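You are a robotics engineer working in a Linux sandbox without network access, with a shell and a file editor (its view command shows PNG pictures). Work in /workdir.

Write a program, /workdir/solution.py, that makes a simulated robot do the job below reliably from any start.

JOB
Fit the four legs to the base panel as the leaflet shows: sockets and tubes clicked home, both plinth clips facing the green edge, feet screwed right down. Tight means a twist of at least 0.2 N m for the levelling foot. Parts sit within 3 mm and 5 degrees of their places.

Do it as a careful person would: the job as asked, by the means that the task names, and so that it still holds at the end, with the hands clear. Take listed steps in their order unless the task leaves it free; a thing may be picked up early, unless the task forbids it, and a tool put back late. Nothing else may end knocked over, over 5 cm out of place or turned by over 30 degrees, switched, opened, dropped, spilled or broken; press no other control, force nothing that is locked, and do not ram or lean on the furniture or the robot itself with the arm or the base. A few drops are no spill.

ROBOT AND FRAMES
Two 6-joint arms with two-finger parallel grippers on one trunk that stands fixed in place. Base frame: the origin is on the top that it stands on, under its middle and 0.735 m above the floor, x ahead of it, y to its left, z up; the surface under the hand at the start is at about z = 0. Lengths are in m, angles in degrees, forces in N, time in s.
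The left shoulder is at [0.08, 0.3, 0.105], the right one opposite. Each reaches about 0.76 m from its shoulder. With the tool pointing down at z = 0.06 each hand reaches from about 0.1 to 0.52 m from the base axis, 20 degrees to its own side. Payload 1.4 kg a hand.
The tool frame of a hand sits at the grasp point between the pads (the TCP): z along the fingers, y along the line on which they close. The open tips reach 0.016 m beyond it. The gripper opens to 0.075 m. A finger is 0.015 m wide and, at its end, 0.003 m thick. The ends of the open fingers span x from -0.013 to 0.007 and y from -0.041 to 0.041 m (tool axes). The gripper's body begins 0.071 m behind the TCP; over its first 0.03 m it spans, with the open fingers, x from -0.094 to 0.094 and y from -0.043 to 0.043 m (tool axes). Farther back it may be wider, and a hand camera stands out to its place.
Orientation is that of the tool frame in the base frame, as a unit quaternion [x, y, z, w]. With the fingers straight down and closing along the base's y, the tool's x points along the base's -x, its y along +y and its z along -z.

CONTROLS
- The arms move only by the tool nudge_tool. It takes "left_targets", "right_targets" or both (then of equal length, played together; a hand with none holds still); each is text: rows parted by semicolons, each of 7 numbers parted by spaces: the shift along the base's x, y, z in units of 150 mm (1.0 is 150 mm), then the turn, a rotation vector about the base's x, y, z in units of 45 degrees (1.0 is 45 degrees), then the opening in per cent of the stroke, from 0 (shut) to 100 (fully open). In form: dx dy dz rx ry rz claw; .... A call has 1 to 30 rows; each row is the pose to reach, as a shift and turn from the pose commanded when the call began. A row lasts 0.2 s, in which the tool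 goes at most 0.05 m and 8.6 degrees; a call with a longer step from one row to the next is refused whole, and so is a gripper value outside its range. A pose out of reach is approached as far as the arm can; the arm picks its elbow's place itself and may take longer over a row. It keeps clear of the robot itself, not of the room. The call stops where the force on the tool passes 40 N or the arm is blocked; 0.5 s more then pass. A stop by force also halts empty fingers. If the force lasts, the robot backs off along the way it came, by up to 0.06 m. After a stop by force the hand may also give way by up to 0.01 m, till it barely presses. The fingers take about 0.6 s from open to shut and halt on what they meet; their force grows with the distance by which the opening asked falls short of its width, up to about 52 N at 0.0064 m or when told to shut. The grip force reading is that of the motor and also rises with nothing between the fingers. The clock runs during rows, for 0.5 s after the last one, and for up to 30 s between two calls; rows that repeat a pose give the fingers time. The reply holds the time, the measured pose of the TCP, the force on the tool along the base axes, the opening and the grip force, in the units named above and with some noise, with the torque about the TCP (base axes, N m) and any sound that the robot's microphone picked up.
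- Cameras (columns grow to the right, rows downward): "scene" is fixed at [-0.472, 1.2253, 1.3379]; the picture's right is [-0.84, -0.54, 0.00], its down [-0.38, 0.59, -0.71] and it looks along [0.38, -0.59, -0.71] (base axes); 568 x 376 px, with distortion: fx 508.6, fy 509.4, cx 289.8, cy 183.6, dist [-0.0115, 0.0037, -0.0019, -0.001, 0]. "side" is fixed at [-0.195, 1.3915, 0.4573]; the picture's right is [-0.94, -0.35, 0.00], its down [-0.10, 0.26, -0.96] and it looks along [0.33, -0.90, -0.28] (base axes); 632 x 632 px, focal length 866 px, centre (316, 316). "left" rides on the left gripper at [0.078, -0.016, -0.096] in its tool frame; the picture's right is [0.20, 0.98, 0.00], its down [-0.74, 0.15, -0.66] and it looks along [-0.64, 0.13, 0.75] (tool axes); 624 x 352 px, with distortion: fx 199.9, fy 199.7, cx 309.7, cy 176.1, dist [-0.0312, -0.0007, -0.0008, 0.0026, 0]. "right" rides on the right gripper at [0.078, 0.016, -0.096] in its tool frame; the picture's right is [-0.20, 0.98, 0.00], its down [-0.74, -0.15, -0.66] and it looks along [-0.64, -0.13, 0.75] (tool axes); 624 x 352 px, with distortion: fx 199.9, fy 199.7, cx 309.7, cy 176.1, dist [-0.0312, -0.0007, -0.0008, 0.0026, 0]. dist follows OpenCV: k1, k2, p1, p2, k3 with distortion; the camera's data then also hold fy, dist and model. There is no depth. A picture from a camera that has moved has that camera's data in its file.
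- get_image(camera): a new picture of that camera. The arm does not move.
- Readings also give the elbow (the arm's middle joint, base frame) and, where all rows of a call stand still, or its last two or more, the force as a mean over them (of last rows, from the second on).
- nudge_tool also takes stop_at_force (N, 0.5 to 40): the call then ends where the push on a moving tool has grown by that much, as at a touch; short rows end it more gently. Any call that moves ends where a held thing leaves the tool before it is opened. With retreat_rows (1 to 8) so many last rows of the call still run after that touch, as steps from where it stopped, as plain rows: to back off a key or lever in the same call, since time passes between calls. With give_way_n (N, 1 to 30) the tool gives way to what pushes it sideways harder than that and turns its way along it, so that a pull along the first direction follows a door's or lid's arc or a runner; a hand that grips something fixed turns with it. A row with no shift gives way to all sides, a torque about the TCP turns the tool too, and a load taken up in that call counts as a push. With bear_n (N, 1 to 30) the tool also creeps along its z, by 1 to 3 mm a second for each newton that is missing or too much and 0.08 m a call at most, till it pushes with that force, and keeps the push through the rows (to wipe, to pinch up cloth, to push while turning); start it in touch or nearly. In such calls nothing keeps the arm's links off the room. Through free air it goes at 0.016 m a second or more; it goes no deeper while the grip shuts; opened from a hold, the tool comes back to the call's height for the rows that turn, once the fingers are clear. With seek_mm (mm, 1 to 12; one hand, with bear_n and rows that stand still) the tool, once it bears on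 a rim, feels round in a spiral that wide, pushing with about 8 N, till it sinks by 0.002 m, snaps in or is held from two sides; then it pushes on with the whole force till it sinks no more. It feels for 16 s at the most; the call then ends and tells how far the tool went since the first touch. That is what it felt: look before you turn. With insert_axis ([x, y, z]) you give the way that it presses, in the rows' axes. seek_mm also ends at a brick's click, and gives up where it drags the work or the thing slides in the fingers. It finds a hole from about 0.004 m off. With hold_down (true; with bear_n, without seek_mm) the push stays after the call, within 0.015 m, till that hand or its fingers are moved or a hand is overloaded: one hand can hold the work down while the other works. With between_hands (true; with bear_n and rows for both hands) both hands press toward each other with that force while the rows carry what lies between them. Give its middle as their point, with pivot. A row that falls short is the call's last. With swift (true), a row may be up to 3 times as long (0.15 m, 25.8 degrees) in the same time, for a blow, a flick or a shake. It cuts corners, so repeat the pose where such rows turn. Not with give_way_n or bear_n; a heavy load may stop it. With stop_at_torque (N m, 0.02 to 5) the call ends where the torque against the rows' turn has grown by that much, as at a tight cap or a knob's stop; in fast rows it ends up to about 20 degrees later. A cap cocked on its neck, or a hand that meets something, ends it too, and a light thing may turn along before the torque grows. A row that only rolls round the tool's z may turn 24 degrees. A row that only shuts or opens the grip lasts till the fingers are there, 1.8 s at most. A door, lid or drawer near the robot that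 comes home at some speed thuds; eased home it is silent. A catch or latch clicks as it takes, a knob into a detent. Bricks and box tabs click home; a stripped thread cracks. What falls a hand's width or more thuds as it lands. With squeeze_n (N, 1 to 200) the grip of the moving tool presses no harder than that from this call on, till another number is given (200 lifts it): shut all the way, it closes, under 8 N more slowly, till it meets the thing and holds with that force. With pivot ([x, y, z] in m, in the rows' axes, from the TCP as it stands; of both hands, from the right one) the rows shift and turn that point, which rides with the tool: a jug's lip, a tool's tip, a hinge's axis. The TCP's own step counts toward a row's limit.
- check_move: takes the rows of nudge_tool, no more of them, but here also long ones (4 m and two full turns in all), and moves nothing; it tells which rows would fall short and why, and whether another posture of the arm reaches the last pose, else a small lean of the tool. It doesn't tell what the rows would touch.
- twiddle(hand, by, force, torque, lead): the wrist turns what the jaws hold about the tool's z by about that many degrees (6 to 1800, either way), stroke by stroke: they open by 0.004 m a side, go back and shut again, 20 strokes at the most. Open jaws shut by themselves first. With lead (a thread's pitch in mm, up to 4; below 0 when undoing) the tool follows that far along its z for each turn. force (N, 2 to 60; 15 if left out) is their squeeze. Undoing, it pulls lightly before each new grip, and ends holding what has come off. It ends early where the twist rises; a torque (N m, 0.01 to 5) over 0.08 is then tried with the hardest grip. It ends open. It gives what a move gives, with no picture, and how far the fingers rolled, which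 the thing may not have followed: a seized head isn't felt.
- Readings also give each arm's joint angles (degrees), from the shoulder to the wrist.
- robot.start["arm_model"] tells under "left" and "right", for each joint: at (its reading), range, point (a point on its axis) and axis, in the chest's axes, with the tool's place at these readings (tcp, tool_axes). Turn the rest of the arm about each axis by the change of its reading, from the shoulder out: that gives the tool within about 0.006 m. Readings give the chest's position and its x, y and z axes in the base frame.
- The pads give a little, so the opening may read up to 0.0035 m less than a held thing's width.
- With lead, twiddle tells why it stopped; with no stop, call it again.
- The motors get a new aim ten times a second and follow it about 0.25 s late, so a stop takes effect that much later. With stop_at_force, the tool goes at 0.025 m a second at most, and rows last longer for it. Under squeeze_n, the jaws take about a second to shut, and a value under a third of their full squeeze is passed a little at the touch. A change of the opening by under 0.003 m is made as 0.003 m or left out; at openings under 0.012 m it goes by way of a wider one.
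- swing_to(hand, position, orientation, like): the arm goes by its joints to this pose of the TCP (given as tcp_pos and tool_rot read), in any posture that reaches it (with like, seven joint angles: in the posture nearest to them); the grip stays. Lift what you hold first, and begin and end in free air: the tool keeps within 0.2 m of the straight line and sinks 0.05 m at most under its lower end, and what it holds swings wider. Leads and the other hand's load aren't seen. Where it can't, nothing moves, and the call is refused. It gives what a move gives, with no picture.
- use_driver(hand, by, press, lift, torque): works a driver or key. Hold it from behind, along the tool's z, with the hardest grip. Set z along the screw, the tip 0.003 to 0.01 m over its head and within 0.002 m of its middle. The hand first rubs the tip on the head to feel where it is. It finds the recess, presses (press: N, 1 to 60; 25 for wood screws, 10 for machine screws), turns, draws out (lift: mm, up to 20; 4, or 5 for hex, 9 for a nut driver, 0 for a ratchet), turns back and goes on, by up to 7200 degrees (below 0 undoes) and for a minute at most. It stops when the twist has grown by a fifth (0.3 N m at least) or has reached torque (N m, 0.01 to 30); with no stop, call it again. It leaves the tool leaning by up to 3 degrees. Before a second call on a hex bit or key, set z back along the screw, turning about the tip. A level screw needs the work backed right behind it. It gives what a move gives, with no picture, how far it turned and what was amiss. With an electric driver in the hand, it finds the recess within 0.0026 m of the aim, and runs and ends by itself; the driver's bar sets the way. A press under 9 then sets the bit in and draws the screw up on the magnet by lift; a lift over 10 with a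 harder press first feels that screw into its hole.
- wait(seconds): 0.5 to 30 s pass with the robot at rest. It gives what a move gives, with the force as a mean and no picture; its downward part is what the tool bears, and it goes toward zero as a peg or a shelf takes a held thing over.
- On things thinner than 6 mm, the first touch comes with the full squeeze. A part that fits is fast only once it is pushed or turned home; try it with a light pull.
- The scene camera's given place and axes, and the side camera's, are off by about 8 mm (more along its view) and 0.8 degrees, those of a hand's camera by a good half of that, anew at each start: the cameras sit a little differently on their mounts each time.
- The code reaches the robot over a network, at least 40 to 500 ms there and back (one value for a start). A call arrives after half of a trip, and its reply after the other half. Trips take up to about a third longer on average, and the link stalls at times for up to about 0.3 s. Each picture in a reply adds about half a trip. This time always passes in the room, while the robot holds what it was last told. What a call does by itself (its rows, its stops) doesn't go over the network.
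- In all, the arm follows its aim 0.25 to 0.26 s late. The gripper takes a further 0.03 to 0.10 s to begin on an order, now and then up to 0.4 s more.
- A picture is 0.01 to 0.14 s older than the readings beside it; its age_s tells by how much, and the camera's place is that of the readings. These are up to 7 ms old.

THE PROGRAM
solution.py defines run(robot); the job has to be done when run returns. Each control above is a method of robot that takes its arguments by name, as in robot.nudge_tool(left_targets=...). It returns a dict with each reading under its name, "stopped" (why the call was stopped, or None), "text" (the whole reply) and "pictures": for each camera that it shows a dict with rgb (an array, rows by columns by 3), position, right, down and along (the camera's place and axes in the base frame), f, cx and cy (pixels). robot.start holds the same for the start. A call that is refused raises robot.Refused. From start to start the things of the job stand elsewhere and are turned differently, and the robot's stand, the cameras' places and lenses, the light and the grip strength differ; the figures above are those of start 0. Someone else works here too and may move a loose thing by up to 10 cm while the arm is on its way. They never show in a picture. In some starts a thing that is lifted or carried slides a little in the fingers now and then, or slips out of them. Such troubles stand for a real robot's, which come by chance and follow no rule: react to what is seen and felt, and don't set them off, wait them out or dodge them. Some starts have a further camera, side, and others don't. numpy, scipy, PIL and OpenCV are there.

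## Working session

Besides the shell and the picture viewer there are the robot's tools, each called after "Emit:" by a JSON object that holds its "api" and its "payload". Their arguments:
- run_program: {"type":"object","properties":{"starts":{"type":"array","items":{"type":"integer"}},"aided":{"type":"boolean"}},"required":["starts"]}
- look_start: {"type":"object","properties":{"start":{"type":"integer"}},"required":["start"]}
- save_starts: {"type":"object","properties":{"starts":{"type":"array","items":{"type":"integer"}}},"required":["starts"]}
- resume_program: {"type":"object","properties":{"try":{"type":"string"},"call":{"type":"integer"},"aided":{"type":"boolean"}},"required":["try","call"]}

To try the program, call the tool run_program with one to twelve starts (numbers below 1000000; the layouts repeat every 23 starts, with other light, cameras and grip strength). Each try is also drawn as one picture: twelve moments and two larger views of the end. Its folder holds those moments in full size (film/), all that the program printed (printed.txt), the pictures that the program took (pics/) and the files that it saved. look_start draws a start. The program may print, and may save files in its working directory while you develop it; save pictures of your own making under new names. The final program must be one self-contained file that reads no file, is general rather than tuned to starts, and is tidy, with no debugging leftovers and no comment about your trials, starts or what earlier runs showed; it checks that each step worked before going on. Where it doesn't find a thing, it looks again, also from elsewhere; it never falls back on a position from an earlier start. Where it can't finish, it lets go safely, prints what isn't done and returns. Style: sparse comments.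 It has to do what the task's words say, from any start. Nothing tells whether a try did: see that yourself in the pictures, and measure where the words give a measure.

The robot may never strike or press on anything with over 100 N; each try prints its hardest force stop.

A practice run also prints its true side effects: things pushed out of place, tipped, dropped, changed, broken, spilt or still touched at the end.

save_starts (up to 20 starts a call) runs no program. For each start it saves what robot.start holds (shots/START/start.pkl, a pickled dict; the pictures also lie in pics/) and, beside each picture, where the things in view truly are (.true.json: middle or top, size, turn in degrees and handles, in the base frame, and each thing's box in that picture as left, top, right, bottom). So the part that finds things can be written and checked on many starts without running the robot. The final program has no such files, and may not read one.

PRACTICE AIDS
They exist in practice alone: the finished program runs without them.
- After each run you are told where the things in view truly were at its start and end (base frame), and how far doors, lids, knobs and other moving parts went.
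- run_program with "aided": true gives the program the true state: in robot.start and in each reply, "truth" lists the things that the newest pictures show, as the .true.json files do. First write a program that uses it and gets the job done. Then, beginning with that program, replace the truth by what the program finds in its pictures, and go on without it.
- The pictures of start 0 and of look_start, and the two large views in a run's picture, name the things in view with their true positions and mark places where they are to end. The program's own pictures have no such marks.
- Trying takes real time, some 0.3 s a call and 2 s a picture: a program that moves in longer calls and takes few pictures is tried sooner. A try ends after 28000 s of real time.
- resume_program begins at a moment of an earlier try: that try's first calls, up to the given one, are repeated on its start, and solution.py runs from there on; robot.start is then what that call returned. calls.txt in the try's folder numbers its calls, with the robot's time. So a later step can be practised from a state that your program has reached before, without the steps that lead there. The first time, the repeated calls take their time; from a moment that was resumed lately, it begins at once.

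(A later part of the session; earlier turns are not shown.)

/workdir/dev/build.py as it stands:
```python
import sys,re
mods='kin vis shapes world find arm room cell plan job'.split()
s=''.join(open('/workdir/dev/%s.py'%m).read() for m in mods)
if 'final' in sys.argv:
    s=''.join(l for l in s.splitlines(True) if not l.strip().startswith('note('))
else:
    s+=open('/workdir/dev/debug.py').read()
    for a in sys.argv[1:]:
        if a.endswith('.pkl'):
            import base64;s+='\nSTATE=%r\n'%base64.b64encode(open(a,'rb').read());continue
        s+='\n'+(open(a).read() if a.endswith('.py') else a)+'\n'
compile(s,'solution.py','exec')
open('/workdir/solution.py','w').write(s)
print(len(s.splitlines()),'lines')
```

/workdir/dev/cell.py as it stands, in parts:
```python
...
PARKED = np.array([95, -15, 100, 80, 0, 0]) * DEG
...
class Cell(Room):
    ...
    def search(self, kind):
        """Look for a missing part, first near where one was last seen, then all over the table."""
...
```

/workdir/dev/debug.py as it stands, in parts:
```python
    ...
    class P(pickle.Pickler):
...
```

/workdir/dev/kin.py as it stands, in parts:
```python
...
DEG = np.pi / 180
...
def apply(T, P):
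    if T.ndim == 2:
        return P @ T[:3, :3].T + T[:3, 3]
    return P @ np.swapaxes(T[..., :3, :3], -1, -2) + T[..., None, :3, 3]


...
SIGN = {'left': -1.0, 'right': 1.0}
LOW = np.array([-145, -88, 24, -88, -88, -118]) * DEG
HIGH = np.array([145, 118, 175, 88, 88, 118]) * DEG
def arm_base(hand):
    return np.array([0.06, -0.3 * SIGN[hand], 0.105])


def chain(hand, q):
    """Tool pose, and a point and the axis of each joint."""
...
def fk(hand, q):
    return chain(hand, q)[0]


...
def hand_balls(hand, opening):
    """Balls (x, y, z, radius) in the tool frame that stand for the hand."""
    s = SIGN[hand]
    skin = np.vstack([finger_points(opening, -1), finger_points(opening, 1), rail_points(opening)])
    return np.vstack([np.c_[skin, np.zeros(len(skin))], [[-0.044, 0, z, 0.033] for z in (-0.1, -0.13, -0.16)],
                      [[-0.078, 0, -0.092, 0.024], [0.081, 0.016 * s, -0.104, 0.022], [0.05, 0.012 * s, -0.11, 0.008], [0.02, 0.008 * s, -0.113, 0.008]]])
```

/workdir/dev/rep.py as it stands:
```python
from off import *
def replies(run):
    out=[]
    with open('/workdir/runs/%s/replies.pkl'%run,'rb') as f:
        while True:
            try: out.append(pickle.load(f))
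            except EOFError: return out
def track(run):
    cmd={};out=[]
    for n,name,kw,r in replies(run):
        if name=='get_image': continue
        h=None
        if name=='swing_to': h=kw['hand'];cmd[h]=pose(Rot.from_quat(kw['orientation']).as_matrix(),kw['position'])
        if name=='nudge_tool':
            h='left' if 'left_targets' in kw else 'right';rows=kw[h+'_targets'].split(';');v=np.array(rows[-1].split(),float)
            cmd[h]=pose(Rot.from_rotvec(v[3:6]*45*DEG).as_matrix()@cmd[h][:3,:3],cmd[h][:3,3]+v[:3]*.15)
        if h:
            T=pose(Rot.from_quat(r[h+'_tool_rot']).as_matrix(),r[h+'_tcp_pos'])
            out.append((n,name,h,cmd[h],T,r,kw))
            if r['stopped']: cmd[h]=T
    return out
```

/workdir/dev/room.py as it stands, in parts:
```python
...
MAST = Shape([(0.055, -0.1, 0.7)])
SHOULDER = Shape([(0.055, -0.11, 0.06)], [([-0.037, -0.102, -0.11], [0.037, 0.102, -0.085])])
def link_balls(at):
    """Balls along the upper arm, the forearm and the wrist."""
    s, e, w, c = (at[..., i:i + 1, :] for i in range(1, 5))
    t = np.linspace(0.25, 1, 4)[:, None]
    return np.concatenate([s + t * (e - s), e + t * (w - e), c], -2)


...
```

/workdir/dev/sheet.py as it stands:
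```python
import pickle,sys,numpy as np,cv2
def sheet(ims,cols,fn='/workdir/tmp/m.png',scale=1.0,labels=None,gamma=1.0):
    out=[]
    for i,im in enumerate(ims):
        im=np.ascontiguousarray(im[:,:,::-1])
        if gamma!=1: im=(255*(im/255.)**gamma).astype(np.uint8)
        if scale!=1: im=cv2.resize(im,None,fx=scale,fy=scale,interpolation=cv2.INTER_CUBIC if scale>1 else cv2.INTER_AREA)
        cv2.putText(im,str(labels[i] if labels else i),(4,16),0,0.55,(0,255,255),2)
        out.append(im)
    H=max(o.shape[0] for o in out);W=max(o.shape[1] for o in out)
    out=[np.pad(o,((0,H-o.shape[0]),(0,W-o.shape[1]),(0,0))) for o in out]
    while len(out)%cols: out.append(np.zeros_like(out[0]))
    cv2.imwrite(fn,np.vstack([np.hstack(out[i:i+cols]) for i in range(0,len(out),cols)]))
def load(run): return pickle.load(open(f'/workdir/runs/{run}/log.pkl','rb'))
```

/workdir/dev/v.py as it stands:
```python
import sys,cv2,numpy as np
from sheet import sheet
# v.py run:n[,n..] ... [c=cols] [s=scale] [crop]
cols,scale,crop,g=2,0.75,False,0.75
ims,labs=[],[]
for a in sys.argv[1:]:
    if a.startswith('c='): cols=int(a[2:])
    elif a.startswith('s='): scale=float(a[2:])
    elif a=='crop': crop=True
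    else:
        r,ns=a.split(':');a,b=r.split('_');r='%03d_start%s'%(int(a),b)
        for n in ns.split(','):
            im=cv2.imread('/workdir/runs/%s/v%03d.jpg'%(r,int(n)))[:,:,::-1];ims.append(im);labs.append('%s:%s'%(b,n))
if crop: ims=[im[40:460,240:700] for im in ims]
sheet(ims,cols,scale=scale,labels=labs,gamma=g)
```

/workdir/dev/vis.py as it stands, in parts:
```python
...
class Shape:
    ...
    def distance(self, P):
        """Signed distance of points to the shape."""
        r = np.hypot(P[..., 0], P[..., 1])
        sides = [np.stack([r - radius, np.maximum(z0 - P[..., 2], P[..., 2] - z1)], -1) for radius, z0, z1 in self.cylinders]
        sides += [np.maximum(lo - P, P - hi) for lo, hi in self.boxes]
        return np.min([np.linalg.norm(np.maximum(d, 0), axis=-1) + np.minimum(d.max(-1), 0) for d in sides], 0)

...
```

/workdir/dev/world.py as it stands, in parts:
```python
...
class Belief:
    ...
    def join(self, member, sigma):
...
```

```bash
cd /workdir/runs; grep -n "said\|push\|tried\|hover\|sunk\|left \[\|truth" 013_start5/notes.txt | grep -v travel | cut -c1-200 | sed -n '45,90p'; cd /workdir; python3 dev/v.py 13_7:97,104,106,108,111,114 c=2 s=.75
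```

```text
266:392 #271 tried [-0.3 0.7 19.8 1.0 -0.8] [-4.0 -0.5 -0.6]
267:394 #272 push 3 [-0.2 1.3 -0.4 0.7 -1.0] [0.1 -0.2 2.6] 0.033
268:396 #273 push 12 [1.3 1.4 -4.6 0.2 -0.6] [0.2 0.3 10.4] 0.033
269:398 #274 push 17 [2.5 1.8 -6.1 -0.2 -0.9] [-1.7 -0.1 14.4] 0.033
270:400 #275 said ['heard: snap']
271:400 #275 push 20.57 [2.1 2.4 -8.0 -0.2 -1.1] [0.0 0.8 18.8] 0.033
273:409 #281 left [-0.2 0.5 -1.3 -0.1 -0.4] -70.3
274:409 #281 truth [0.45 0.08 0.075] ([0.454, 0.08, 0.077], -67.0, 0)
304:457 #311 hover [-0.9 -0.5 32.1 1.1 0.0]
305:460 #313 sunk [0.4 0.9 27.1 0.2 -0.3] [-1.3 -0.2 2.3]
306:461 #314 tried [-1.3 1.8 23.8 0.9 -0.5] [0.4 -0.1 1.2]
314:467 #320 hover [-0.7 -0.7 32.9 0.8 -0.1]
315:470 #322 sunk [0.1 -0.6 26.5 0.0 -0.2] [-1.6 -0.2 0.4]
316:472 #323 tried [-1.6 1.4 23.5 0.9 -0.7] [0.8 0.0 2.0]
326:480 #331 hover [-0.4 0.1 31.8 1.5 0.5]
327:483 #333 sunk [0.3 -0.0 26.1 0.7 0.3] [-0.85 -0.19 -0.12]
328:484 #334 tried [-0.9 0.5 20.0 0.2 -0.5] [1.1 0.0 0.6]
329:486 #335 push 3 [-0.6 -0.2 2.1 0.4 0.1] [0.8 -1.1 1.4] 0.033
330:489 #336 push 12 [-0.0 -2.0 -1.8 -0.0 0.6] [0.6 -0.6 9.8] 0.033
331:491 #337 push 17 [1.4 -2.4 -3.7 -0.4 0.7] [0.1 -1.4 15.2] 0.033
332:493 #338 push 22 [2.1 -2.6 -5.0 -0.6 0.9] [-0.1 -0.9 19.4] 0.033
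333:495 #339 said ['heard: snap']
334:495 #339 push 27 [4.3 -2.5 -10.2 -1.4 0.8] [0.3 -0.1 22.2] 0.033
336:504 #345 left [-1.1 1.8 -1.9 0.4 -0.4] 119.8
337:504 #345 truth [0.45 0.25 0.074] ([0.455, 0.25, 0.077], 116.0, 1)
367:548 #376 hover [-0.1 0.7 33.9 -1.0 -0.7]
368:551 #378 sunk [-0.1 -1.4 25.8 -1.4 1.0] [0.0 0.8 2.3]
369:553 #379 tried [-3.4 -0.1 18.1 0.4 -0.2] [0.38 -0.82 0.2]
370:554 #380 push 3 [-2.5 0.2 4.9 0.4 -1.2] [1.4 -0.3 2.7] 0.033
371:556 #381 push 12 [-0.8 0.8 -1.3 -0.2 -1.0] [2.6 0.3 9.2] 0.033
372:558 #382 push 17 [-0.3 0.9 -2.3 -0.4 -1.0] [2.5 0.6 14.8] 0.033
373:560 #383 push 22 [0.5 1.4 -3.3 -0.6 -1.1] [2.6 -0.1 18.6] 0.033
374:562 #384 push 27 [1.4 0.0 -5.3 -0.9 -0.9] [2.0 0.0 22.4] 0.033
375:564 #385 push 32 [2.5 -0.9 -9.1 -1.3 -0.4] [1.9 -0.1 25.1] 0.033
376:565 #386 said ['heard: snap', 'stopped in row 5 (left hand): the arm was blocked; the commanded pose is now the measured one']
379:571 #391 left [-1.8 0.9 -0.4 1.1 -0.5] 20.27
380:571 #391 truth [0.269 0.08 0.076] ([0.275, 0.081, 0.077], -164.0, 0)
389:592 #404 push 3 [-0.2 1.4 -0.6 -0.0 -0.9] [-0.3 0.9 2.3] 0.0319
390:594 #405 push 12 [0.0 0.8 -1.4 -0.1 -0.7] [-0.5 0.6 9.1] 0.0319
391:596 #406 push 17 [0.4 0.4 -1.8 -0.2 -0.6] [-1.2 1.1 14.4] 0.0319
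392:597 #407 push 22 [1.0 0.3 -2.3 -0.3 -0.2] [-1.0 1.2 19.4] 0.0319
393:599 #408 push 27 [2.7 -1.7 -6.0 -0.9 0.4] [-0.9 0.6 22.6] 0.0319
394:600 #409 push 32 [3.4 -2.7 -7.4 -1.1 0.6] [-1.0 0.6 26.0] 0.0319
395:602 #410 push 36 [4.6 -3.1 -7.8 -1.2 0.7] [-0.7 -0.0 30.6] 0.0319
397:610 #416 left [-1.8 4.0 -0.0 1.3 -2.9] 111.3
398:610 #416 truth [0.269 0.079 0.076] ([0.275, 0.081, 0.077], -164.0, 0)
```

View /workdir/tmp/m.png

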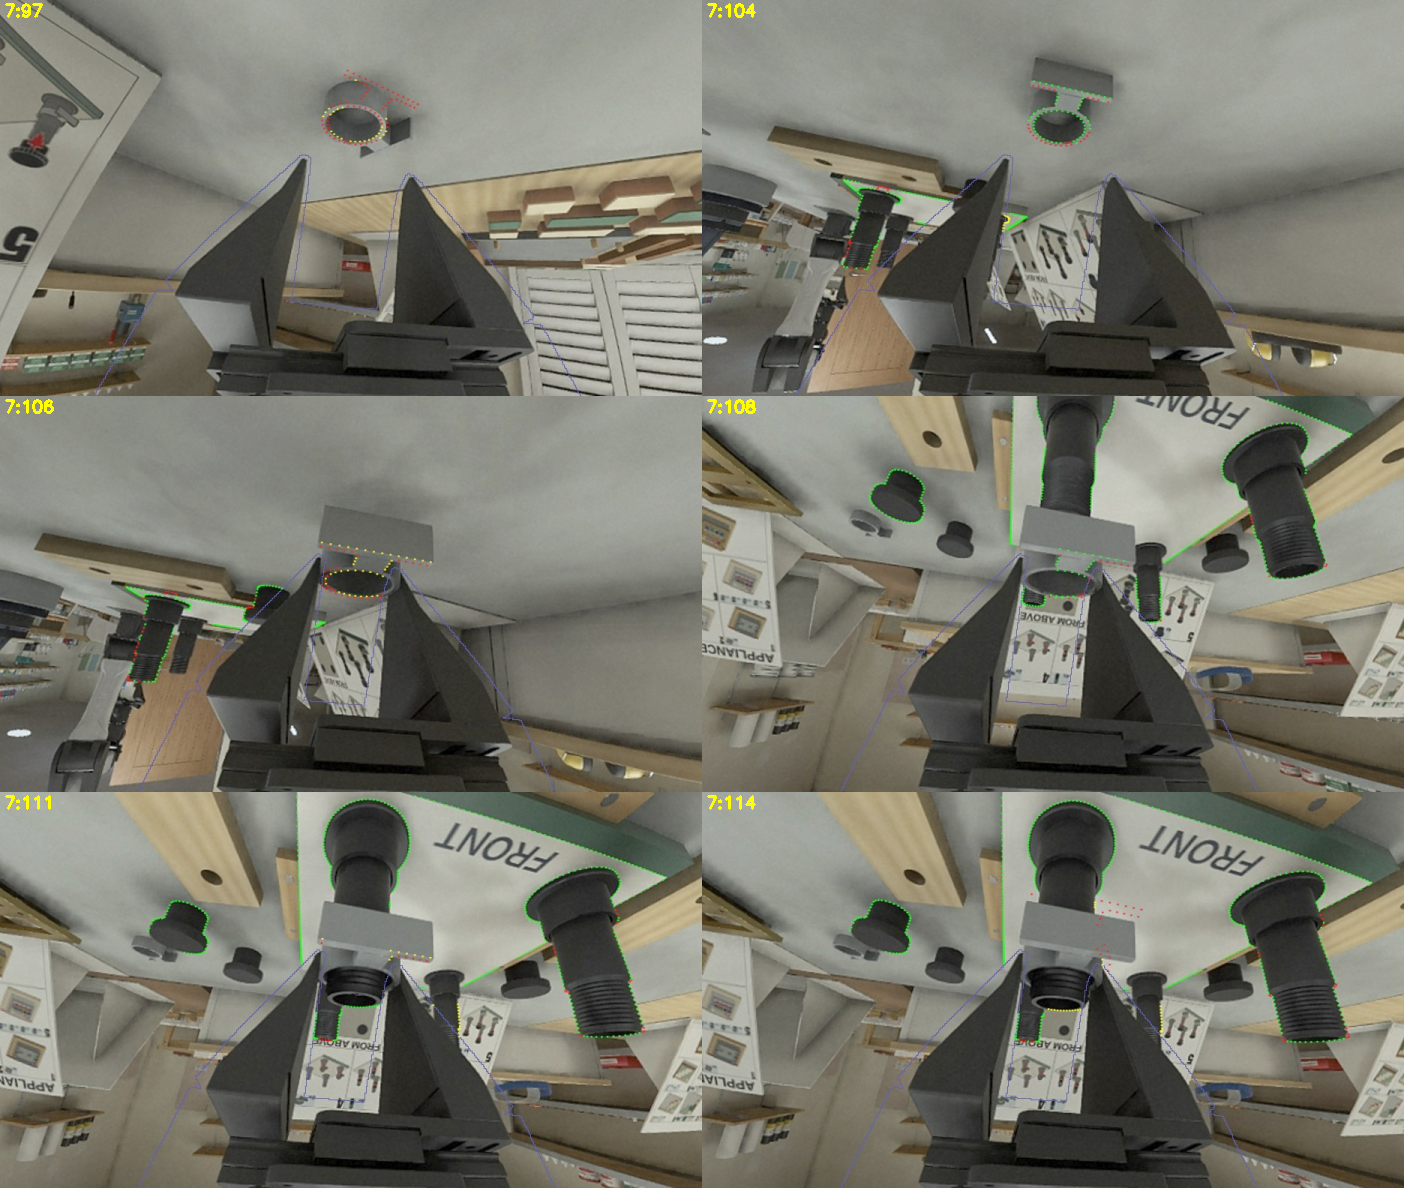

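```bash
cd /workdir/dev; python3 - <<'E'
from rep import *
np.set_printoptions(suppress=True,precision=4)
for n,name,h,c,T,r,kw in track('013_start12'):
    if 460<=n<=480: print(n,name,h,c[:3,3],T[:3,3],r['stopped'],'OOR' if 'out of reach' in r['text'] else '', len(kw.get(h+'_targets','').split(';')), r[h+'_force'])
E
cat vis.py
```

```text
460 nudge_tool left [0.2613 0.2414 0.0912] [0.2614 0.241  0.0918] None  4 [1.4, -0.8, 0.7]
461 nudge_tool left [0.2558 0.2421 0.0656] [0.2613 0.2406 0.0772] None  5 [-1.2, -0.3, 4.7]
462 nudge_tool left [0.237  0.2461 0.0367] [0.261  0.2391 0.074 ] None  8 [-0.7, -0.1, 11.8]
463 nudge_tool left [0.2249 0.2496 0.0218] [0.2596 0.2377 0.0724] None  5 [0.0, 0.8, 16.2]
464 nudge_tool left [0.2117 0.254  0.0078] [0.2595 0.2374 0.0723] None OOR 5 [-0.4, 0.3, 17.4]
466 nudge_tool left [0.2117 0.254  0.0078] [0.2371 0.2387 0.0339] None  2 [-0.3, -0.9, 4.3]
467 nudge_tool left [0.1593 0.247  0.0171] [0.2371 0.2387 0.0339] None OOR 8 [0.0, -1.1, 3.5]
469 nudge_tool left [0.1593 0.247  0.0171] [0.2373 0.239  0.0346] None  2 [0.6, -0.1, 4.2]
470 nudge_tool left [0.1294 0.239  0.065 ] [0.2373 0.2391 0.0349] None OOR 5 [-0.3, 0.4, 4.3]
473 swing_to left [0.2372 0.2392 0.0348] [0.2379 0.2391 0.036 ] None  1 [0.7, 1.4, 1.3]
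474 nudge_tool left [0.2372 0.2392 0.0348] [0.2384 0.2386 0.0361] None  2 [-0.7, 0.1, 0.8]
475 nudge_tool left [0.2686 0.2469 0.1681] [0.2371 0.2393 0.0373] None OOR 25 [-1.1, 0.7, 0.8]
478 swing_to left [0.2369 0.2394 0.0372] [0.2366 0.2396 0.0375] None  1 [0.7, -0.2, 0.8]
479 nudge_tool left [0.2692 0.2494 0.1603] [0.2659 0.2476 0.1633] None  30 [0.7, -0.3, 0.5]
480 nudge_tool left [0.2692 0.2494 0.1603] [0.2675 0.2492 0.1632] None  1 [0.4, -0.4, -0.2]


# Shapes and pictures

class Shape:
    """A union of upright cylinders (r, z0, z1) and boxes (low, high)."""
    bias, contrast = 0.15, 0.15

    def __init__(self, cylinders=(), boxes=()):
        self.cylinders, self.boxes = cylinders, [np.array(b, float) for b in boxes]

    def depth(self, eye, D, grow=0.0):
        """Where the rays eye + t D enter the shape; inf if they miss it."""
        best = np.full(len(D), np.inf)
        D = np.where(np.abs(D) < 1e-9, 1e-9, D)
        a, b = D[:, 0] ** 2 + D[:, 1] ** 2, D[:, 0] * eye[0] + D[:, 1] * eye[1]
        for r, z0, z1 in self.cylinders:
            disc = b * b - a * (eye[0] ** 2 + eye[1] ** 2 - (r + grow) ** 2)
            root = np.sqrt(np.maximum(disc, 0))
            ta, tb = (z0 - grow - eye[2]) / D[:, 2], (z1 + grow - eye[2]) / D[:, 2]
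            near, far = np.maximum((-b - root) / a, np.minimum(ta, tb)), np.minimum((root - b) / a, np.maximum(ta, tb))
            best = np.where((disc > 0) & (near < far) & (far > 0), np.minimum(best, near), best)
        for lo, hi in self.boxes:
            ta, tb = (lo - grow - eye) / D, (hi + grow - eye) / D
            near, far = np.minimum(ta, tb).max(1), np.maximum(ta, tb).min(1)
            best = np.where((near < far) & (far > 0), np.minimum(best, near), best)
        return best

    def distance(self, P):
        """Signed distance of points to the shape."""
        r = np.hypot(P[..., 0], P[..., 1])
        sides = [np.stack([r - radius, np.maximum(z0 - P[..., 2], P[..., 2] - z1)], -1) for radius, z0, z1 in self.cylinders]
        sides += [np.maximum(lo - P, P - hi) for lo, hi in self.boxes]
        return np.min([np.linalg.norm(np.maximum(d, 0), axis=-1) + np.minimum(d.max(-1), 0) for d in sides], 0)

    def edges(self, eye, step):
        """Outline points, their tangents and the direction to the brighter side."""
        P, T, N = [], [], []
        d = np.hypot(eye[0], eye[1])
        for r, z0, z1 in self.cylinders:
            c = ring(int(np.clip(2 * np.pi * r / step, 10, 90)))
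            facing = c @ eye > r
            for z, up in ((z0, -1), (z1, 1)):
                k = c[facing != (up * (eye[2] - z) > 0)]
                P.append(r * k + z * EZ), T.append(np.cross(EZ, k)), N.append(k + up * EZ)
            if d > r:
                n = max(1, int((z1 - z0) / step))
                zs = z0 + (z1 - z0) * (np.arange(n) + 0.5) / n
                for s in (-1, 1):
                    k = rz(np.arctan2(eye[1], eye[0]) + s * np.arccos(r / d))[:, 0]
                    P.append(r * k + zs[:, None] * EZ), T.append(np.tile(EZ, (n, 1))), N.append(np.tile(k, (n, 1)))
        P, T, N = np.vstack(P), np.vstack(T), np.vstack(N)
        side = unit(np.cross(T, P - eye))
        side *= np.sign((side * N).sum(1))[:, None]
        free = np.isinf(self.depth(eye, P + 0.0002 * side - eye)) & np.isinf(self.depth(eye, P + 0.6 * step * side - eye))
        return P[free], T[free], side[free]


def stroke(a, b, n, bright):
    a, b = np.array(a, float), np.array(b, float)
    s = (np.arange(n)[:, None] + 0.5) / n
    return a + (b - a) * s, np.tile(unit(b - a), (n, 1)), np.tile(bright, (n, 1))


class Shot:
    def __init__(self, pic):
        self.rgb = pic['rgb']
        self.f, self.c = np.array([pic['f'], pic.get('fy', pic['f'])]), np.array([pic['cx'], pic['cy']])
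        self.dist = np.array(pic.get('dist', np.zeros(5)), float)
        self.gray = self.rgb.astype(np.float32).mean(2)
        self.gray /= np.percentile(self.gray, 80)
        self.h, self.w = self.gray.shape
        self.hidden = np.zeros((self.h, self.w), np.uint8)
        self.slopes = {}

    def project(self, Q):
        xy = Q[..., :2] / np.maximum(Q[..., 2:], 1e-3)
        x, y = xy[..., 0], xy[..., 1]
        k1, k2, p1, p2, k3 = self.dist
        r2 = np.minimum(x * x + y * y, 5.0)
        k = 1 + r2 * (k1 + r2 * (k2 + r2 * k3))
        return np.stack([x * k + 2 * p1 * x * y + p2 * (r2 + 2 * x * x), y * k + p1 * (r2 + 2 * y * y) + 2 * p2 * x * y], -1) * self.f + self.c

    def rays(self, uv):
        uv = np.asarray(uv, float).reshape(-1, 2)
        Q = np.c_[(uv - self.c) / self.f, np.ones(len(uv))]
        for _ in range(8):
            Q[:, :2] += (uv - self.project(Q)) / self.f
        return Q

    def sees(self, Q, border=3):
        uv = self.project(Q)
        ok = (Q[:, 2] > 0.02) & (uv >= border).all(1) & (uv[:, 0] < self.w - 1 - border) & (uv[:, 1] < self.h - 1 - border)
        i = np.where(ok[:, None], uv + 0.5, 0).astype(int)
        return ok & (self.hidden[i[:, 1], i[:, 0]] == 0)

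    def hide(self, Q, pixels):
        """Mask the convex hull of points in the camera's frame."""
        hull = [cv2.convexHull(self.project(Q[Q[:, 2] > 0.01]).astype(np.int32))]
        cv2.fillPoly(self.hidden, hull, 1)
        cv2.polylines(self.hidden, hull, True, 1, 2 * pixels)

    def slope(self, sigma):
        """Gradient of the root of the brightness, about 1 across an edge of full contrast."""
        if sigma not in self.slopes:
            g = cv2.GaussianBlur(np.sqrt(self.gray), (0, 0), sigma)
            gy, gx = np.gradient(g)
            self.slopes[sigma] = np.dstack([gx, gy]) * np.float32(2.5 * np.hypot(sigma, 0.8)) * (self.hidden == 0)[..., None]
        return self.slopes[sigma]


class Edges:
    """Edge points in the camera's frame, with how a small motion of them in that frame shows in the picture."""

    def __init__(self, shot, Q, T, N):
        self.shot, self.Q = shot, Q
        self.uv = shot.project(Q)
        A = np.stack([(shot.project(Q + 1e-6 * e) - self.uv) / 1e-6 for e in np.eye(3)], 2)
        t = unit(np.einsum('nij,nj->ni', A, T))
        n = np.stack([-t[:, 1], t[:, 0]], 1)
        self.n = n * np.sign(np.einsum('ni,nij,nj->n', n, A, N))[:, None]
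        self.flow = np.concatenate([A, np.cross(Q[:, None, :], A)], 2)
        self.J = np.einsum('ni,nij->nj', self.n, self.flow)

    def group(self, L, most, contrast):
        few = slice(None, None, 1 + len(self.Q) // most)
        return self.shot, self.uv[few], self.n[few] / contrast, self.flow[few] @ L

    def find(self, reach, least=0.02):
        """Offset along the normal to the best rise in brightness, and its height."""
        s = np.arange(-reach - 1.5, reach + 1.6, 0.5)
        t = np.stack([-self.n[:, 1], self.n[:, 0]], 1)
        line = self.uv[:, None, :] + s[None, :, None] * self.n[:, None, :]
        v = sum(cv2.remap(self.shot.gray, (line + k * t[:, None, :]).astype(np.float32), None, cv2.INTER_LINEAR, borderMode=cv2.BORDER_REPLICATE) for k in (-0.8, 0, 0.8)) / 3
        g = v[:, 4:] + v[:, 3:-1] - v[:, 1:-3] - v[:, :-4]
        s = s[2:-2]
        peak = (g[:, 1:-1] >= g[:, 2:]) & (g[:, 1:-1] > g[:, :-2])
        k = (np.sqrt(np.maximum(g[:, 1:-1], 0)) * peak * np.exp(-0.5 * (s[1:-1] / reach) ** 2)).argmax(1) + 1
        i = np.arange(len(k))
        a, b, c = g[i, k - 1], g[i, k], g[i, k + 1]
        off = s[k] + 0.25 * np.clip((a - c) / np.minimum(a - 2 * b + c, -1e-9), -1, 1)
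        return off, np.where(peak[i, k - 1] & (b > 2 * least), b / 2, 0)


def outline(shot, shape, X, others=(), pixels=2.5):
    """Edges of the shape at pose X in the camera's frame that the others leave clear."""
    eye = inv(X)[:3, 3]
    P, T, N = shape.edges(eye, pixels * np.linalg.norm(eye) / shot.f[0])
    Q = apply(X, P)
    ok = shot.sees(Q)
    for other, Y in others:
        if ok.any():
            Z = inv(Y)
            ok[ok] = np.isinf(other.depth(Z[:3, 3], Q[ok] @ Z[:3, :3].T, 2.0 * np.linalg.norm(Z[:3, 3]) / shot.f[0]))
    return Edges(shot, Q[ok], T[ok] @ X[:3, :3].T, N[ok] @ X[:3, :3].T)


def search(groups, rng, count=1500):
    """The standard-normal x for which edges lie best on the pictures'; a group is (shot, uv, normals, shift per x)."""
    k = groups[0][3].shape[2]
    reach = np.mean([np.sqrt((flow ** 2).sum((1, 2)).mean()) for *_, flow in groups])
    total = sum(len(uv) for _, uv, _, _ in groups)
    mean, root = np.zeros(k), np.eye(k)
    for sigma in [s for s in (5, 3.5, 2.5, 1.7, 1.2, 1.2) if s < max(reach / 2, 1.3)]:
        x = (mean + rng.standard_normal((count, k)) @ root.T).astype(np.float32)
        x[0] = mean
        score = -0.002 * (x * x).sum(1)
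        for shot, uv, n, flow in groups:
            p = uv.astype(np.float32) + (x @ flow.reshape(-1, k).T.astype(np.float32)).reshape(count, -1, 2)
            g = cv2.remap(shot.slope(sigma), p, None, cv2.INTER_LINEAR) * n.astype(np.float32)
            score += np.tanh(g[..., 0] + g[..., 1]).sum(1) / total
        top = x[np.argsort(-score)[:max(8, count // 40)]]
        mean = top[:4].mean(0)
        root = 1.2 * np.linalg.cholesky((top - mean).T @ (top - mean) / len(top) + 1e-4 * np.eye(k))
    return mean, score.max()
```

```bash
cd /workdir/dev; cat > /workdir/tmp/probe.py <<'E'
def run(robot):
    import pickle
    rng = np.random.default_rng(int(abs(robot.start['left_tcp_pos'][0]*1e4+robot.start['right_tcp_pos'][2]*1e7+robot.start['pictures']['left']['rgb'].sum()))%100000)
    out = []
    q0 = {}
    for hand in SIGN:
        q = np.array([0, 10, 90, 60, 0, 0]) * DEG
        T = fk(hand, q)
        robot.swing_to(hand=hand, position=T[:3, 3].tolist(), orientation=Rot.from_matrix(T[:3, :3]).as_quat().tolist())
        q0[hand] = q
    hand = 'left' if rng.random() < 0.5 else 'right'
    other = 'right' if hand == 'left' else 'left'
    T = fk(other, PARKED * np.array([-1, 1, 1, 1, -1, -1]) ** (other == 'right'))
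    robot.swing_to(hand=other, position=T[:3, 3].tolist(), orientation=Rot.from_matrix(T[:3, :3]).as_quat().tolist())
    T0 = fk(hand, q0[hand])
    n = 0
    while n < 700:
        q = rng.uniform(LOW + 2 * DEG, HIGH - 2 * DEG)
        T = fk(hand, q)
        p = T[:3, 3]
        if not (-0.06 < p[2] < 0.22 and T[2, 2] < -0.2 and p[0] > 0.0 and abs(T[2, 1]) < 0.6): continue
        near = min(np.linalg.norm(p[:2] - arm_base(hand)[:2]) - 0.05, np.linalg.norm(p[:2]))
        if near > 0.22 and rng.random() > 0.03: continue
        Q = np.linspace(q0[hand], q, 31)[1:]
        T = fk(hand, Q)
        claw = rng.choice([40, 70, 100])
        rows = np.c_[(T[:, :3, 3] - T0[:3, 3]) / 0.15, Rot.from_matrix(T[:, :3, :3] @ T0[:3, :3].T).as_rotvec(degrees=True) / 45, [claw] * 30]
        try:
            r = robot.check_move(**{hand + '_targets': '; '.join(' '.join('%.5f' % v for v in r) for r in rows)})['text']
        except robot.Refused as e:
            r = 'REFUSED ' + str(e)
        out.append((hand, Q, claw, r))
        n += 1
    pickle.dump(out, open('probe.pkl', 'wb'))
E
python3 build.py /workdir/tmp/probe.py
```

```text
1792 lines
```

Emit:
{"api": "run_program", "payload": {"starts": [0,1,2,3], "aided": true}}

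```text
start 0: the program ran to its end; ended at 39 s after 703 calls; force stops 0; side effects: none; picture: runs/014_start0/film.png
truly, at the start (base frame, m): plinth clip middle [0.351, 0.487, 0.009], turned -33.0 degrees; plinth clip middle [0.627, -0.196, 0.009], turned 88.0 degrees; leg socket middle [0.166, 0.35, 0.022], turned 145.0 degrees; leg tube middle [0.216, 0.5, 0.054], turned -90.0 degrees; levelling foot middle [0.465, 0.459, 0.021], turned -166.0 degrees; leg socket middle [0.297, -0.042, 0.028], turned -81.0 degrees; leg tube middle [0.158, -0.148, 0.017], turned -139.0 degrees; levelling foot middle [0.428, -0.16, 0.021], turned 67.0 degrees; leg socket middle [0.312, 0.351, 0.028], turned -87.0 degrees; leg tube middle [0.281, 0.477, 0.017], turned -89.0 degrees; levelling foot middle [0.307, 0.617, 0.021], turned 45.0 degrees; leg socket middle [0.388, -0.028, 0.028], turned -81.0 degrees; leg tube middle [0.342, -0.229, 0.017], turned 179.0 degrees; levelling foot middle [0.15, -0.044, 0.021], turned 121.0 degrees; face plate middle [0.44, -0.375, 0.022], turned -90.0 degrees; plate rest middle [0.36, -0.375, 0.009], turned -90.0 degrees
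truly, at the end (base frame, m): plinth clip middle [0.351, 0.487, 0.009], turned -33.0 degrees; plinth clip middle [0.627, -0.196, 0.009], turned 88.0 degrees; leg socket middle [0.166, 0.35, 0.022], turned 145.0 degrees; leg tube middle [0.216, 0.5, 0.054], turned -90.0 degrees; levelling foot middle [0.465, 0.459, 0.021], turned -166.0 degrees; leg socket middle [0.297, -0.042, 0.028], turned -81.0 degrees; leg tube middle [0.158, -0.148, 0.017], turned -139.0 degrees; levelling foot middle [0.428, -0.16, 0.021], turned 67.0 degrees; leg socket middle [0.312, 0.351, 0.028], turned -87.0 degrees; leg tube middle [0.281, 0.477, 0.017], turned -89.0 degrees; levelling foot middle [0.307, 0.617, 0.021], turned 45.0 degrees; leg socket middle [0.388, -0.028, 0.028], turned -81.0 degrees; leg tube middle [0.342, -0.229, 0.017], turned 179.0 degrees; levelling foot middle [0.15, -0.044, 0.021], turned 121.0 degrees; base panel middle [0.365, 0.165, 0.009], turned -90.0 degrees; socket block middle [0.266, 0.349, 0.009], turned -87.0 degrees

start 1: the program ran to its end; ended at 66 s after 703 calls; force stops 0; side effects: none; picture: runs/014_start1/film.png
truly, at the start (base frame, m): plinth clip middle [0.394, 0.508, 0.009], turned 115.0 degrees; plinth clip middle [0.574, -0.153, 0.009], turned 131.0 degrees; leg socket middle [0.153, 0.336, 0.022], turned -83.0 degrees; leg tube middle [0.151, 0.47, 0.017], turned -66.0 degrees; levelling foot middle [0.481, 0.347, 0.021], turned -159.0 degrees; leg socket middle [0.086, 0.061, 0.022], turned 82.0 degrees; leg tube middle [0.168, -0.192, 0.017], turned -10.0 degrees; levelling foot middle [0.407, -0.252, 0.021], turned -100.0 degrees; leg socket middle [0.391, 0.391, 0.028], turned -90.0 degrees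; leg tube middle [0.302, 0.499, 0.017], turned -66.0 degrees; levelling foot middle [0.619, 0.436, 0.021], turned 129.0 degrees; leg socket middle [0.282, -0.132, 0.022], turned 89.0 degrees; leg tube middle [0.395, -0.138, 0.017], turned -151.0 degrees; levelling foot middle [0.568, -0.238, 0.021], turned -97.0 degrees; face plate middle [0.44, -0.375, 0.022], turned -90.0 degrees; plate rest middle [0.36, -0.375, 0.009], turned -90.0 degrees
truly, at the end (base frame, m): plinth clip middle [0.394, 0.508, 0.009], turned 115.0 degrees; plinth clip middle [0.574, -0.153, 0.009], turned 131.0 degrees; leg socket middle [0.153, 0.336, 0.022], turned -83.0 degrees; leg tube middle [0.151, 0.47, 0.017], turned -66.0 degrees; levelling foot middle [0.481, 0.347, 0.021], turned -159.0 degrees; leg socket middle [0.086, 0.061, 0.022], turned 82.0 degrees; leg tube middle [0.168, -0.192, 0.017], turned -10.0 degrees; levelling foot middle [0.407, -0.252, 0.021], turned -100.0 degrees; leg socket middle [0.391, 0.391, 0.028], turned -90.0 degrees; leg tube middle [0.302, 0.499, 0.017], turned -66.0 degrees; levelling foot middle [0.619, 0.436, 0.021], turned 129.0 degrees; leg socket middle [0.282, -0.132, 0.022], turned 89.0 degrees; leg tube middle [0.395, -0.138, 0.017], turned -151.0 degrees; levelling foot middle [0.568, -0.238, 0.021], turned -97.0 degrees; face plate middle [0.44, -0.375, 0.022], turned -90.0 degrees; plate rest middle [0.36, -0.375, 0.009], turned -90.0 degrees

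start 2: the program ran to its end; ended at 223 s after 703 calls; force stops 0; side effects: none; picture: runs/014_start2/film.png
truly, at the start (base frame, m): plinth clip middle [0.411, 0.32, 0.009], turned 180.0 degrees; plinth clip middle [0.451, -0.159, 0.009], turned -134.0 degrees; leg socket middle [0.101, 0.655, 0.022], turned -150.0 degrees; leg tube middle [0.247, 0.506, 0.017], turned -81.0 degrees; levelling foot middle [0.417, 0.542, 0.021], turned -34.0 degrees; leg socket middle [0.227, -0.071, 0.028], turned -99.0 degrees; leg tube middle [0.084, -0.113, 0.017], turned 32.0 degrees; levelling foot middle [0.492, -0.282, 0.021], turned 171.0 degrees; leg socket middle [0.344, 0.352, 0.022], turned -75.0 degrees; leg tube middle [0.329, 0.525, 0.017], turned -46.0 degrees; levelling foot middle [0.537, 0.547, 0.021], turned 10.0 degrees; leg socket middle [0.377, -0.078, 0.022], turned 95.0 degrees; leg tube middle [0.173, -0.238, 0.017], turned 44.0 degrees; levelling foot middle [0.334, -0.218, 0.021], turned 31.0 degrees; face plate middle [0.39, -0.425, 0.022], turned -90.0 degrees; socket block middle [0.242, 0.307, 0.009], turned -84.0 degrees
truly, at the end (base frame, m): plinth clip middle [0.411, 0.32, 0.009], turned 180.0 degrees; plinth clip middle [0.451, -0.159, 0.009], turned -134.0 degrees; leg socket middle [0.101, 0.655, 0.022], turned -150.0 degrees; leg tube middle [0.247, 0.506, 0.017], turned -81.0 degrees; levelling foot middle [0.417, 0.542, 0.021], turned -34.0 degrees; leg socket middle [0.227, -0.071, 0.028], turned -99.0 degrees; leg tube middle [0.084, -0.113, 0.017], turned 32.0 degrees; levelling foot middle [0.492, -0.282, 0.021], turned 171.0 degrees; leg socket middle [0.344, 0.352, 0.022], turned -75.0 degrees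; leg tube middle [0.329, 0.525, 0.017], turned -46.0 degrees; levelling foot middle [0.537, 0.547, 0.021], turned 10.0 degrees; leg socket middle [0.377, -0.078, 0.022], turned 95.0 degrees; leg tube middle [0.173, -0.238, 0.017], turned 44.0 degrees; levelling foot middle [0.334, -0.218, 0.021], turned 31.0 degrees; socket block middle [0.242, 0.307, 0.009], turned -84.0 degrees; leg leaflet middle [0.583, 0.147, 0.133], turned -88.0 degrees

start 3: the program ran to its end; ended at 245 s after 703 calls; force stops 0; side effects: none; picture: runs/014_start3/film.png
truly, at the start (base frame, m): plinth clip middle [0.389, 0.453, 0.009], turned -23.0 degrees; plinth clip middle [0.529, -0.314, 0.009], turned 160.0 degrees; leg socket middle [0.141, 0.195, 0.022], turned 0.0 degrees; leg tube middle [0.218, 0.447, 0.017], turned -133.0 degrees; levelling foot middle [0.556, 0.361, 0.021], turned -87.0 degrees; leg socket middle [0.128, -0.126, 0.022], turned -27.0 degrees; leg tube middle [0.23, -0.34, 0.017], turned -93.0 degrees; levelling foot middle [0.459, -0.194, 0.021], turned 78.0 degrees; leg socket middle [0.412, 0.276, 0.028], turned -94.0 degrees; leg tube middle [0.352, 0.367, 0.017], turned 3.0 degrees; levelling foot middle [0.665, 0.381, 0.021], turned 33.0 degrees; leg socket middle [0.334, -0.21, 0.022], turned -101.0 degrees; leg tube middle [0.418, -0.301, 0.017], turned -92.0 degrees; levelling foot middle [0.542, -0.217, 0.021], turned 96.0 degrees; square cream tile middle [0.249, 0.654, 0.009], turned 0.0 degrees; long green tile middle [0.14, 0.654, 0.009], turned 0.0 degrees
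truly, at the end (base frame, m): plinth clip middle [0.389, 0.453, 0.009], turned -23.0 degrees; plinth clip middle [0.529, -0.314, 0.009], turned 160.0 degrees; leg socket middle [0.141, 0.195, 0.022], turned 0.0 degrees; leg tube middle [0.218, 0.447, 0.017], turned -133.0 degrees; levelling foot middle [0.556, 0.361, 0.021], turned -87.0 degrees; leg socket middle [0.128, -0.126, 0.022], turned -27.0 degrees; leg tube middle [0.23, -0.34, 0.017], turned -93.0 degrees; levelling foot middle [0.459, -0.194, 0.021], turned 78.0 degrees; leg socket middle [0.412, 0.276, 0.028], turned -94.0 degrees; leg tube middle [0.352, 0.367, 0.017], turned 3.0 degrees; levelling foot middle [0.665, 0.381, 0.021], turned 33.0 degrees; leg socket middle [0.334, -0.21, 0.022], turned -101.0 degrees; leg tube middle [0.418, -0.301, 0.017], turned -92.0 degrees; levelling foot middle [0.542, -0.217, 0.021], turned 96.0 degrees; face plate middle [0.44, -0.475, 0.022], turned -90.0 degrees; plate rest middle [0.36, -0.475, 0.009], turned -90.0 degrees
```

```bash
cd /workdir/dev; python3 - <<'E'
import pickle,re,collections
D=[]
for s in range(4): D+=pickle.load(open('/workdir/runs/014_start%d/probe.pkl'%s,'rb'))
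print(len(D),collections.Counter(d[0] for d in D))
c=collections.Counter(re.sub(r'-?[\d.]+','N',re.sub(r'(row \d+(, )?)+','R',d[3]))[:160] for d in D)
for k,v in c.most_common(12): print(v,k)
for d in D[:6]: print(d[3][:700],'\n')
E
```

```text
2800 Counter({'left': 1400, 'right': 1400})
1466 every row is in reach
60 left hand would fall short: RN, N, N, N, N, N, N, N (R: the arm would meet the robot's body; short by N m and N degrees; no clear posture reaches the last pose 
58 right hand would fall short: RN, N, N, N, N, N (R: the arm would meet the robot's body; short by N m and N degrees; no clear posture reaches the last pose from 
56 right hand would fall short: R (R: the arm would meet the robot's body; short by N m and N degrees; no clear posture reaches the last pose from here; it does wi
54 left hand would fall short: RN, N, N, N, N, N (R: the arm would meet the robot's body; short by N m and N degrees; no clear posture reaches the last pose from h
51 right hand would fall short: RN, N, N, N, N, N, N, N (R: the arm would meet the robot's body; short by N m and N degrees; no clear posture reaches the last pose
50 left hand would fall short: RN (R: the arm would meet the robot's body; short by N m and N degrees; no clear posture reaches the last pose from here; it does wi
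49 left hand would fall short: R (R: the arm would meet the robot's body; short by N m and N degrees; no clear posture reaches the last pose from here; it does wit
44 right hand would fall short: RN, N, N, N, N (R: the arm would meet the robot's body; short by N m and N degrees; no clear posture reaches the last pose from her
43 right hand would fall short: RN, N, N, N, N, N, N, N, N (R: the arm would meet the robot's body; short by N m and N degrees; no clear posture reaches the last p
42 right hand would fall short: RN, N (R: the arm would meet the robot's body; short by N m and N degrees; no clear posture reaches the last pose from here; it doe
41 right hand would fall short: RN (R: the arm would meet the robot's body; short by N m and N degrees; no clear posture reaches the last pose from here; it does w
every row is in reach 

left hand would fall short: row 20, 21, 22, 23, 24, 25, 26, 27, 28, 29, 30 (row 20: the arm would meet the robot's body; short by 0.008 m and 3.0 degrees; no clear posture reaches the last pose from here) 

every row is in reach 

every row is in reach 

left hand would fall short: row 26, 27, 28, 29, 30 (row 26: the arm would meet the robot's body; short by 0.005 m and 1.0 degrees; no clear posture reaches the last pose from here) 

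every row is in reach 
```

```bash
cd /workdir/dev; cat off.py lib.py; cat > t18.py <<'E'
from off import *
import pickle,re,collections
np.set_printoptions(suppress=True,precision=3,linewidth=200)
D=[]
for s in range(4): D+=pickle.load(open('/workdir/runs/014_start%d/probe.pkl'%s,'rb'))
print(collections.Counter(re.sub(r'-?[\d.]+','N',(re.search(r'\(row \d+: ([^;]*)',d[3]) or [0,''])[1]) for d in D))
free,hit=[],[]
M=np.array([-1,1,1,1,-1,-1])
for hand,Q,claw,t in D:
    Q=Q*M if hand=='right' else Q
    m=re.search(r'\(row (\d+): the arm would meet the robot.s body; short by ([\d.]+) m and ([\d.]+)',t)
    if t.startswith('every'): free+=[Q[-1]]
    elif m:
        k=int(m[1])-1
        if k>0: free.append(Q[k-1]); hit.append((*Q[k],*Q[k-1],float(m[2]),float(m[3]),claw,hand=='left'))
free,hit=np.array(free),np.array(hit)
pickle.dump((free,hit),open('/workdir/tmp/self.pkl','wb'))
def comps(Q):
    T,at,_=chain('left',Q);b=hand_balls('left',0.05);P=apply(T,b[:,:3]);L=link_balls(at)
    out=[(SHOULDER.distance(P-arm_base('left'))-b[:,3]).min(1),(MAST.distance(P)-b[:,3]).min(1),(MAST.distance(L)).min(1),(SHOULDER.distance(L[:,4:]-arm_base('left'))).min(1),
      (np.linalg.norm(P[:,:,None]-L[:,None,:4],axis=3).min(2)-b[:,3]).min(1),(SHOULDER.distance(P-arm_base('right'))-b[:,3]).min(1)]
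    return np.array(out).T,T
c,T=comps(hit[:,:6]);cf,_=comps(free)
for i in range(30): print(np.round(hit[i,:6]/DEG),c[i],T[i,:3,3],hit[i,12:])
E
python3 t18.py
```

```text
import sys,json,glob,time,pickle
for f in 'kin vis shapes world find arm room cell plan job'.split(): exec(compile(open('/workdir/dev/%s.py'%f).read(),'/workdir/dev/%s.py'%f,'exec'))
np.set_printoptions(linewidth=220,suppress=True,precision=2)
def note(*a): pass
KIND={'leg socket':'socket','leg tube':'tube','levelling foot':'foot','plinth clip':'clip'}
PANEL={**{s:(.365,.065) for s in (3,7,9,13,17,18,22)},14:(.365,-.035),2:(.315,.115)}
def things(s):
    T=[]
    for f in sorted(glob.glob(f'/workdir/shots/{s}/pics/*.true.json')):
        for t in json.load(open(f))['things']:
            if t['name'] in KIND and not any(u['name']==t['name'] and u['centre']==t['centre'] for u in T): T.append(t)
    return T
class R: start=pickle.load(open('/workdir/shots/0/start.pkl','rb'))
def scene(s,seed=0):
    job=Job(R);rng=np.random.default_rng(seed);job.floor=0
    job.panel=Thing('panel',shift([*PANEL.get(s,(.365,.165)),.018]));job.belief.join(job.panel,spread(.001,.001,.1,.1))
    for t in things(s):
        k=KIND[t['name']];c=np.array(t['centre']);yaw=t['yaw']*DEG
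        if k=='socket': yaw=rng.uniform(0,6.3)
        Rm=rz(yaw)@ry(t['tilt']*DEG)
        if k=='clip': c=c-0.007*Rm[:,0]
        job.add(k,pose(Rm,c))
    for a in job.arms: a.q=mirrored(a,PARKED)
    return job
import cv2, pickle, time, os, sys
for f in ('kin.py','vis.py','shapes.py','world.py','find.py'): exec(compile(open('/workdir/dev/'+f).read(),'/workdir/dev/'+f,'exec'))
from sheet import *
np.set_printoptions(linewidth=200,suppress=True,precision=3)
MASKS={'left':[(255,128),(130,235),(130,352),(440,352),(495,282),(372,146),(340,200),(335,262),(245,262),(268,160)],
'right':[(369,128),(494,235),(494,352),(184,352),(129,282),(252,146),(284,200),(289,262),(379,262),(356,160)]}
def mkshot(l):
    s=Shot(l['pic'])
    if l['cam'] in MASKS:
        cv2.fillPoly(s.hidden,[np.array(MASKS[l['cam']])],1)
    return s
def dots(im,uv,col,scale,r=10):
    for u in uv: cv2.circle(im,tuple(np.round(((u+0.5)*scale-0.5)*16).astype(int)),r,col,-1,cv2.LINE_AA,4)
def show(shot,F,scale=1.5):
    im=cv2.resize(shot.rgb,None,fx=scale,fy=scale,interpolation=cv2.INTER_CUBIC)
    for f in F:
        if f.count: dots(im,f.edges.uv[f.good],(0,255,0),scale);dots(im,f.edges.uv[~f.good],(255,0,0),scale)
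    return im
KIND={'leg socket':'socket','leg tube':'tube','levelling foot':'foot','plinth clip':'clip'}
def truth_all(L):
    out=[]
    for l in L:
        for t in l.get('truth') or l['r'].get('truth') or []:
            if t['name'] in KIND and not any(np.linalg.norm(np.subtract(t['centre'],o['centre']))<.01 for o in out): out.append(t)
    return out
PY={3:.065,7:.065,9:.065,13:.065,17:.065,18:.065,22:.065,14:-.035}
def panel_y(run): return PY.get(int(run.split('start')[1])%23,.165)
def reading(l):
    h=l['hand'];r=l['r'];q=read_joints(h,r[h+'_joint angles'])
    return q,np.tanh((ik(h,l['cmd'])-q)/(0.1*DEG))
Counter({'': 1466, "the arm would meet the robot's body": 1242, 'joint N at its end (N is at the shoulder)': 73, 'the arm would meet the other arm': 15, 'joint N, N at its end (N is at the shoulder)': 4})
[-67.   0. 136.  60. -16.   8.] [0.002 0.085 0.117 0.155 0.045 0.278] [0.158 0.2   0.023] [  0.008   3.    100.      1.   ]
[-102.  -44.  135.   81.  -21.  -81.] [-0.006  0.094  0.158  0.12   0.075  0.363] [0.057 0.189 0.108] [ 0.005  1.    70.     1.   ]
[-137.  -53.  148.   61.  -20.   46.] [0.006 0.07  0.185 0.079 0.085 0.329] [0.03  0.156 0.09 ] [ 0.004  2.    40.     1.   ]
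[-59. -63. 138.  66. -27.  13.] [-0.016  0.15   0.215  0.125  0.037  0.409] [0.188 0.249 0.151] [ 0.009  3.    70.     1.   ]
[110.  79. 161.  10.  10. -16.] [-0.009  0.148  0.275  0.013  0.142  0.358] [ 0.147  0.184 -0.06 ] [ 0.012  3.    70.     1.   ]
[-67.   8. 133.  19.  56.  76.] [ 0.149 -0.014  0.118  0.161  0.222  0.13 ] [ 0.078 -0.034  0.017] [ 0.008  2.    70.     1.   ]
[-26. -48. 142.  76.  11.  -7.] [-0.009  0.163  0.241  0.093  0.029  0.401] [0.106 0.236 0.086] [  0.017   2.    100.      1.   ]
[ 87. -37. 140.  72.  59.  72.] [-0.002  0.303  0.116  0.101  0.084  0.558] [0.187 0.408 0.121] [ 0.005  5.    70.     1.   ]
[-83.  -4. 129.  39. -44. -76.] [ 0.141 -0.027  0.045  0.171  0.213  0.195] [0.179 0.023 0.062] [ 0.005  1.    40.     1.   ]
[-87.   6. 125.  28.  -6.  73.] [ 0.177 -0.035  0.018  0.179  0.241  0.123] [ 0.136 -0.042  0.033] [ 0.018  6.    40.     1.   ]
[-50.  17. 140.  48.   7.  13.] [0.    0.109 0.185 0.139 0.07  0.288] [ 0.121  0.21  -0.044] [  0.008   2.    100.      1.   ]
[ 48. -23. 140.  71.  14.  68.] [0.014 0.313 0.182 0.111 0.083 0.542] [0.135 0.385 0.051] [ 0.006  1.    40.     1.   ]
[  2. -32. 144.  62. -16. -27.] [-0.012  0.194  0.243  0.098  0.06   0.44 ] [0.172 0.331 0.049] [ 0.003  0.    70.     1.   ]
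[-102.  -25.  141.   62.  -17.  -73.] [0.021 0.04  0.094 0.113 0.111 0.284] [0.039 0.153 0.043] [ 0.015  2.    40.     1.   ]
[-74.  47.  82.  39.  52.  77.] [ 0.307  0.094  0.086  0.234  0.273 -0.005] [ 0.092 -0.185 -0.029] [ 0.005  1.    40.     1.   ]
[ 23. -50. 170.  34. -43. -79.] [0.006 0.282 0.198 0.037 0.092 0.496] [ 0.166  0.432 -0.004] [  0.009   3.    100.      1.   ]
[-123.  -32.  148.   52.   -7.   61.] [0.032 0.047 0.127 0.095 0.122 0.306] [0.023 0.139 0.04 ] [  0.011 318.     70.      1.   ]
[-91.  11. 136.  32. -28.  37.] [ 0.073 -0.015  0.016  0.155  0.139  0.172] [ 0.158  0.079 -0.018] [  0.004   2.    100.      1.   ]
[-47. -38. 139.  73. -15.  31.] [-0.     0.15   0.2    0.106  0.057  0.381] [0.173 0.274 0.094] [ 0.006  2.    70.     1.   ]
[-91. -28. 149.  54. -17. -44.] [0.    0.054 0.112 0.091 0.11  0.282] [0.077 0.174 0.02 ] [ 0.01  2.   70.    1.  ]
[ 71. -40. 133.  66.  41.  24.] [-0.011  0.264  0.105  0.138  0.042  0.529] [0.194 0.397 0.141] [ 0.005  2.    70.     1.   ]
[-27.  34. 133.  68. -32.  -9.] [0.014 0.22  0.239 0.161 0.035 0.4  ] [0.164 0.339 0.009] [  0.012   4.    100.      1.   ]
[-95.  13. 116.   5. -41. -32.] [ 0.238 -0.019 -0.023  0.188  0.282  0.052] [ 0.11  -0.14   0.075] [ 0.02  2.   40.    1.  ]
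[-20. -47. 145.  73.  31.  64.] [-0.013  0.135  0.249  0.08   0.067  0.39 ] [0.134 0.219 0.073] [  0.011   3.    100.      1.   ]
[ 84.  21. 131.  62. -10. -48.] [-0.002  0.341  0.294  0.159  0.127  0.59 ] [ 0.075  0.418 -0.021] [ 0.008  3.    40.     1.   ]
[ 56. -11. 135.  71.  -5.   8.] [-0.008  0.279  0.222  0.14   0.023  0.545] [0.101 0.399 0.059] [  0.016   3.    100.      1.   ]
[ 81. -68. 163.  80.  69. -54.] [-0.041  0.212  0.027  0.004  0.049  0.46 ] [0.227 0.28  0.141] [ 0.005  7.    40.     1.   ]
[ 81.  -8. 135.  67. -14.  35.] [0.018 0.311 0.232 0.144 0.077 0.585] [0.017 0.433 0.053] [  0.022   3.    100.      1.   ]
[  28.  -26.  161.   53.   31. -104.] [-0.015  0.232  0.201  0.056  0.09   0.423] [0.212 0.242 0.019] [ 0.007  4.    70.     1.   ]
[-61. -53. 137.  61. -16.  14.] [-0.014  0.116  0.191  0.13   0.044  0.37 ] [0.179 0.201 0.138] [ 0.008  3.    40.     1.   ]
```

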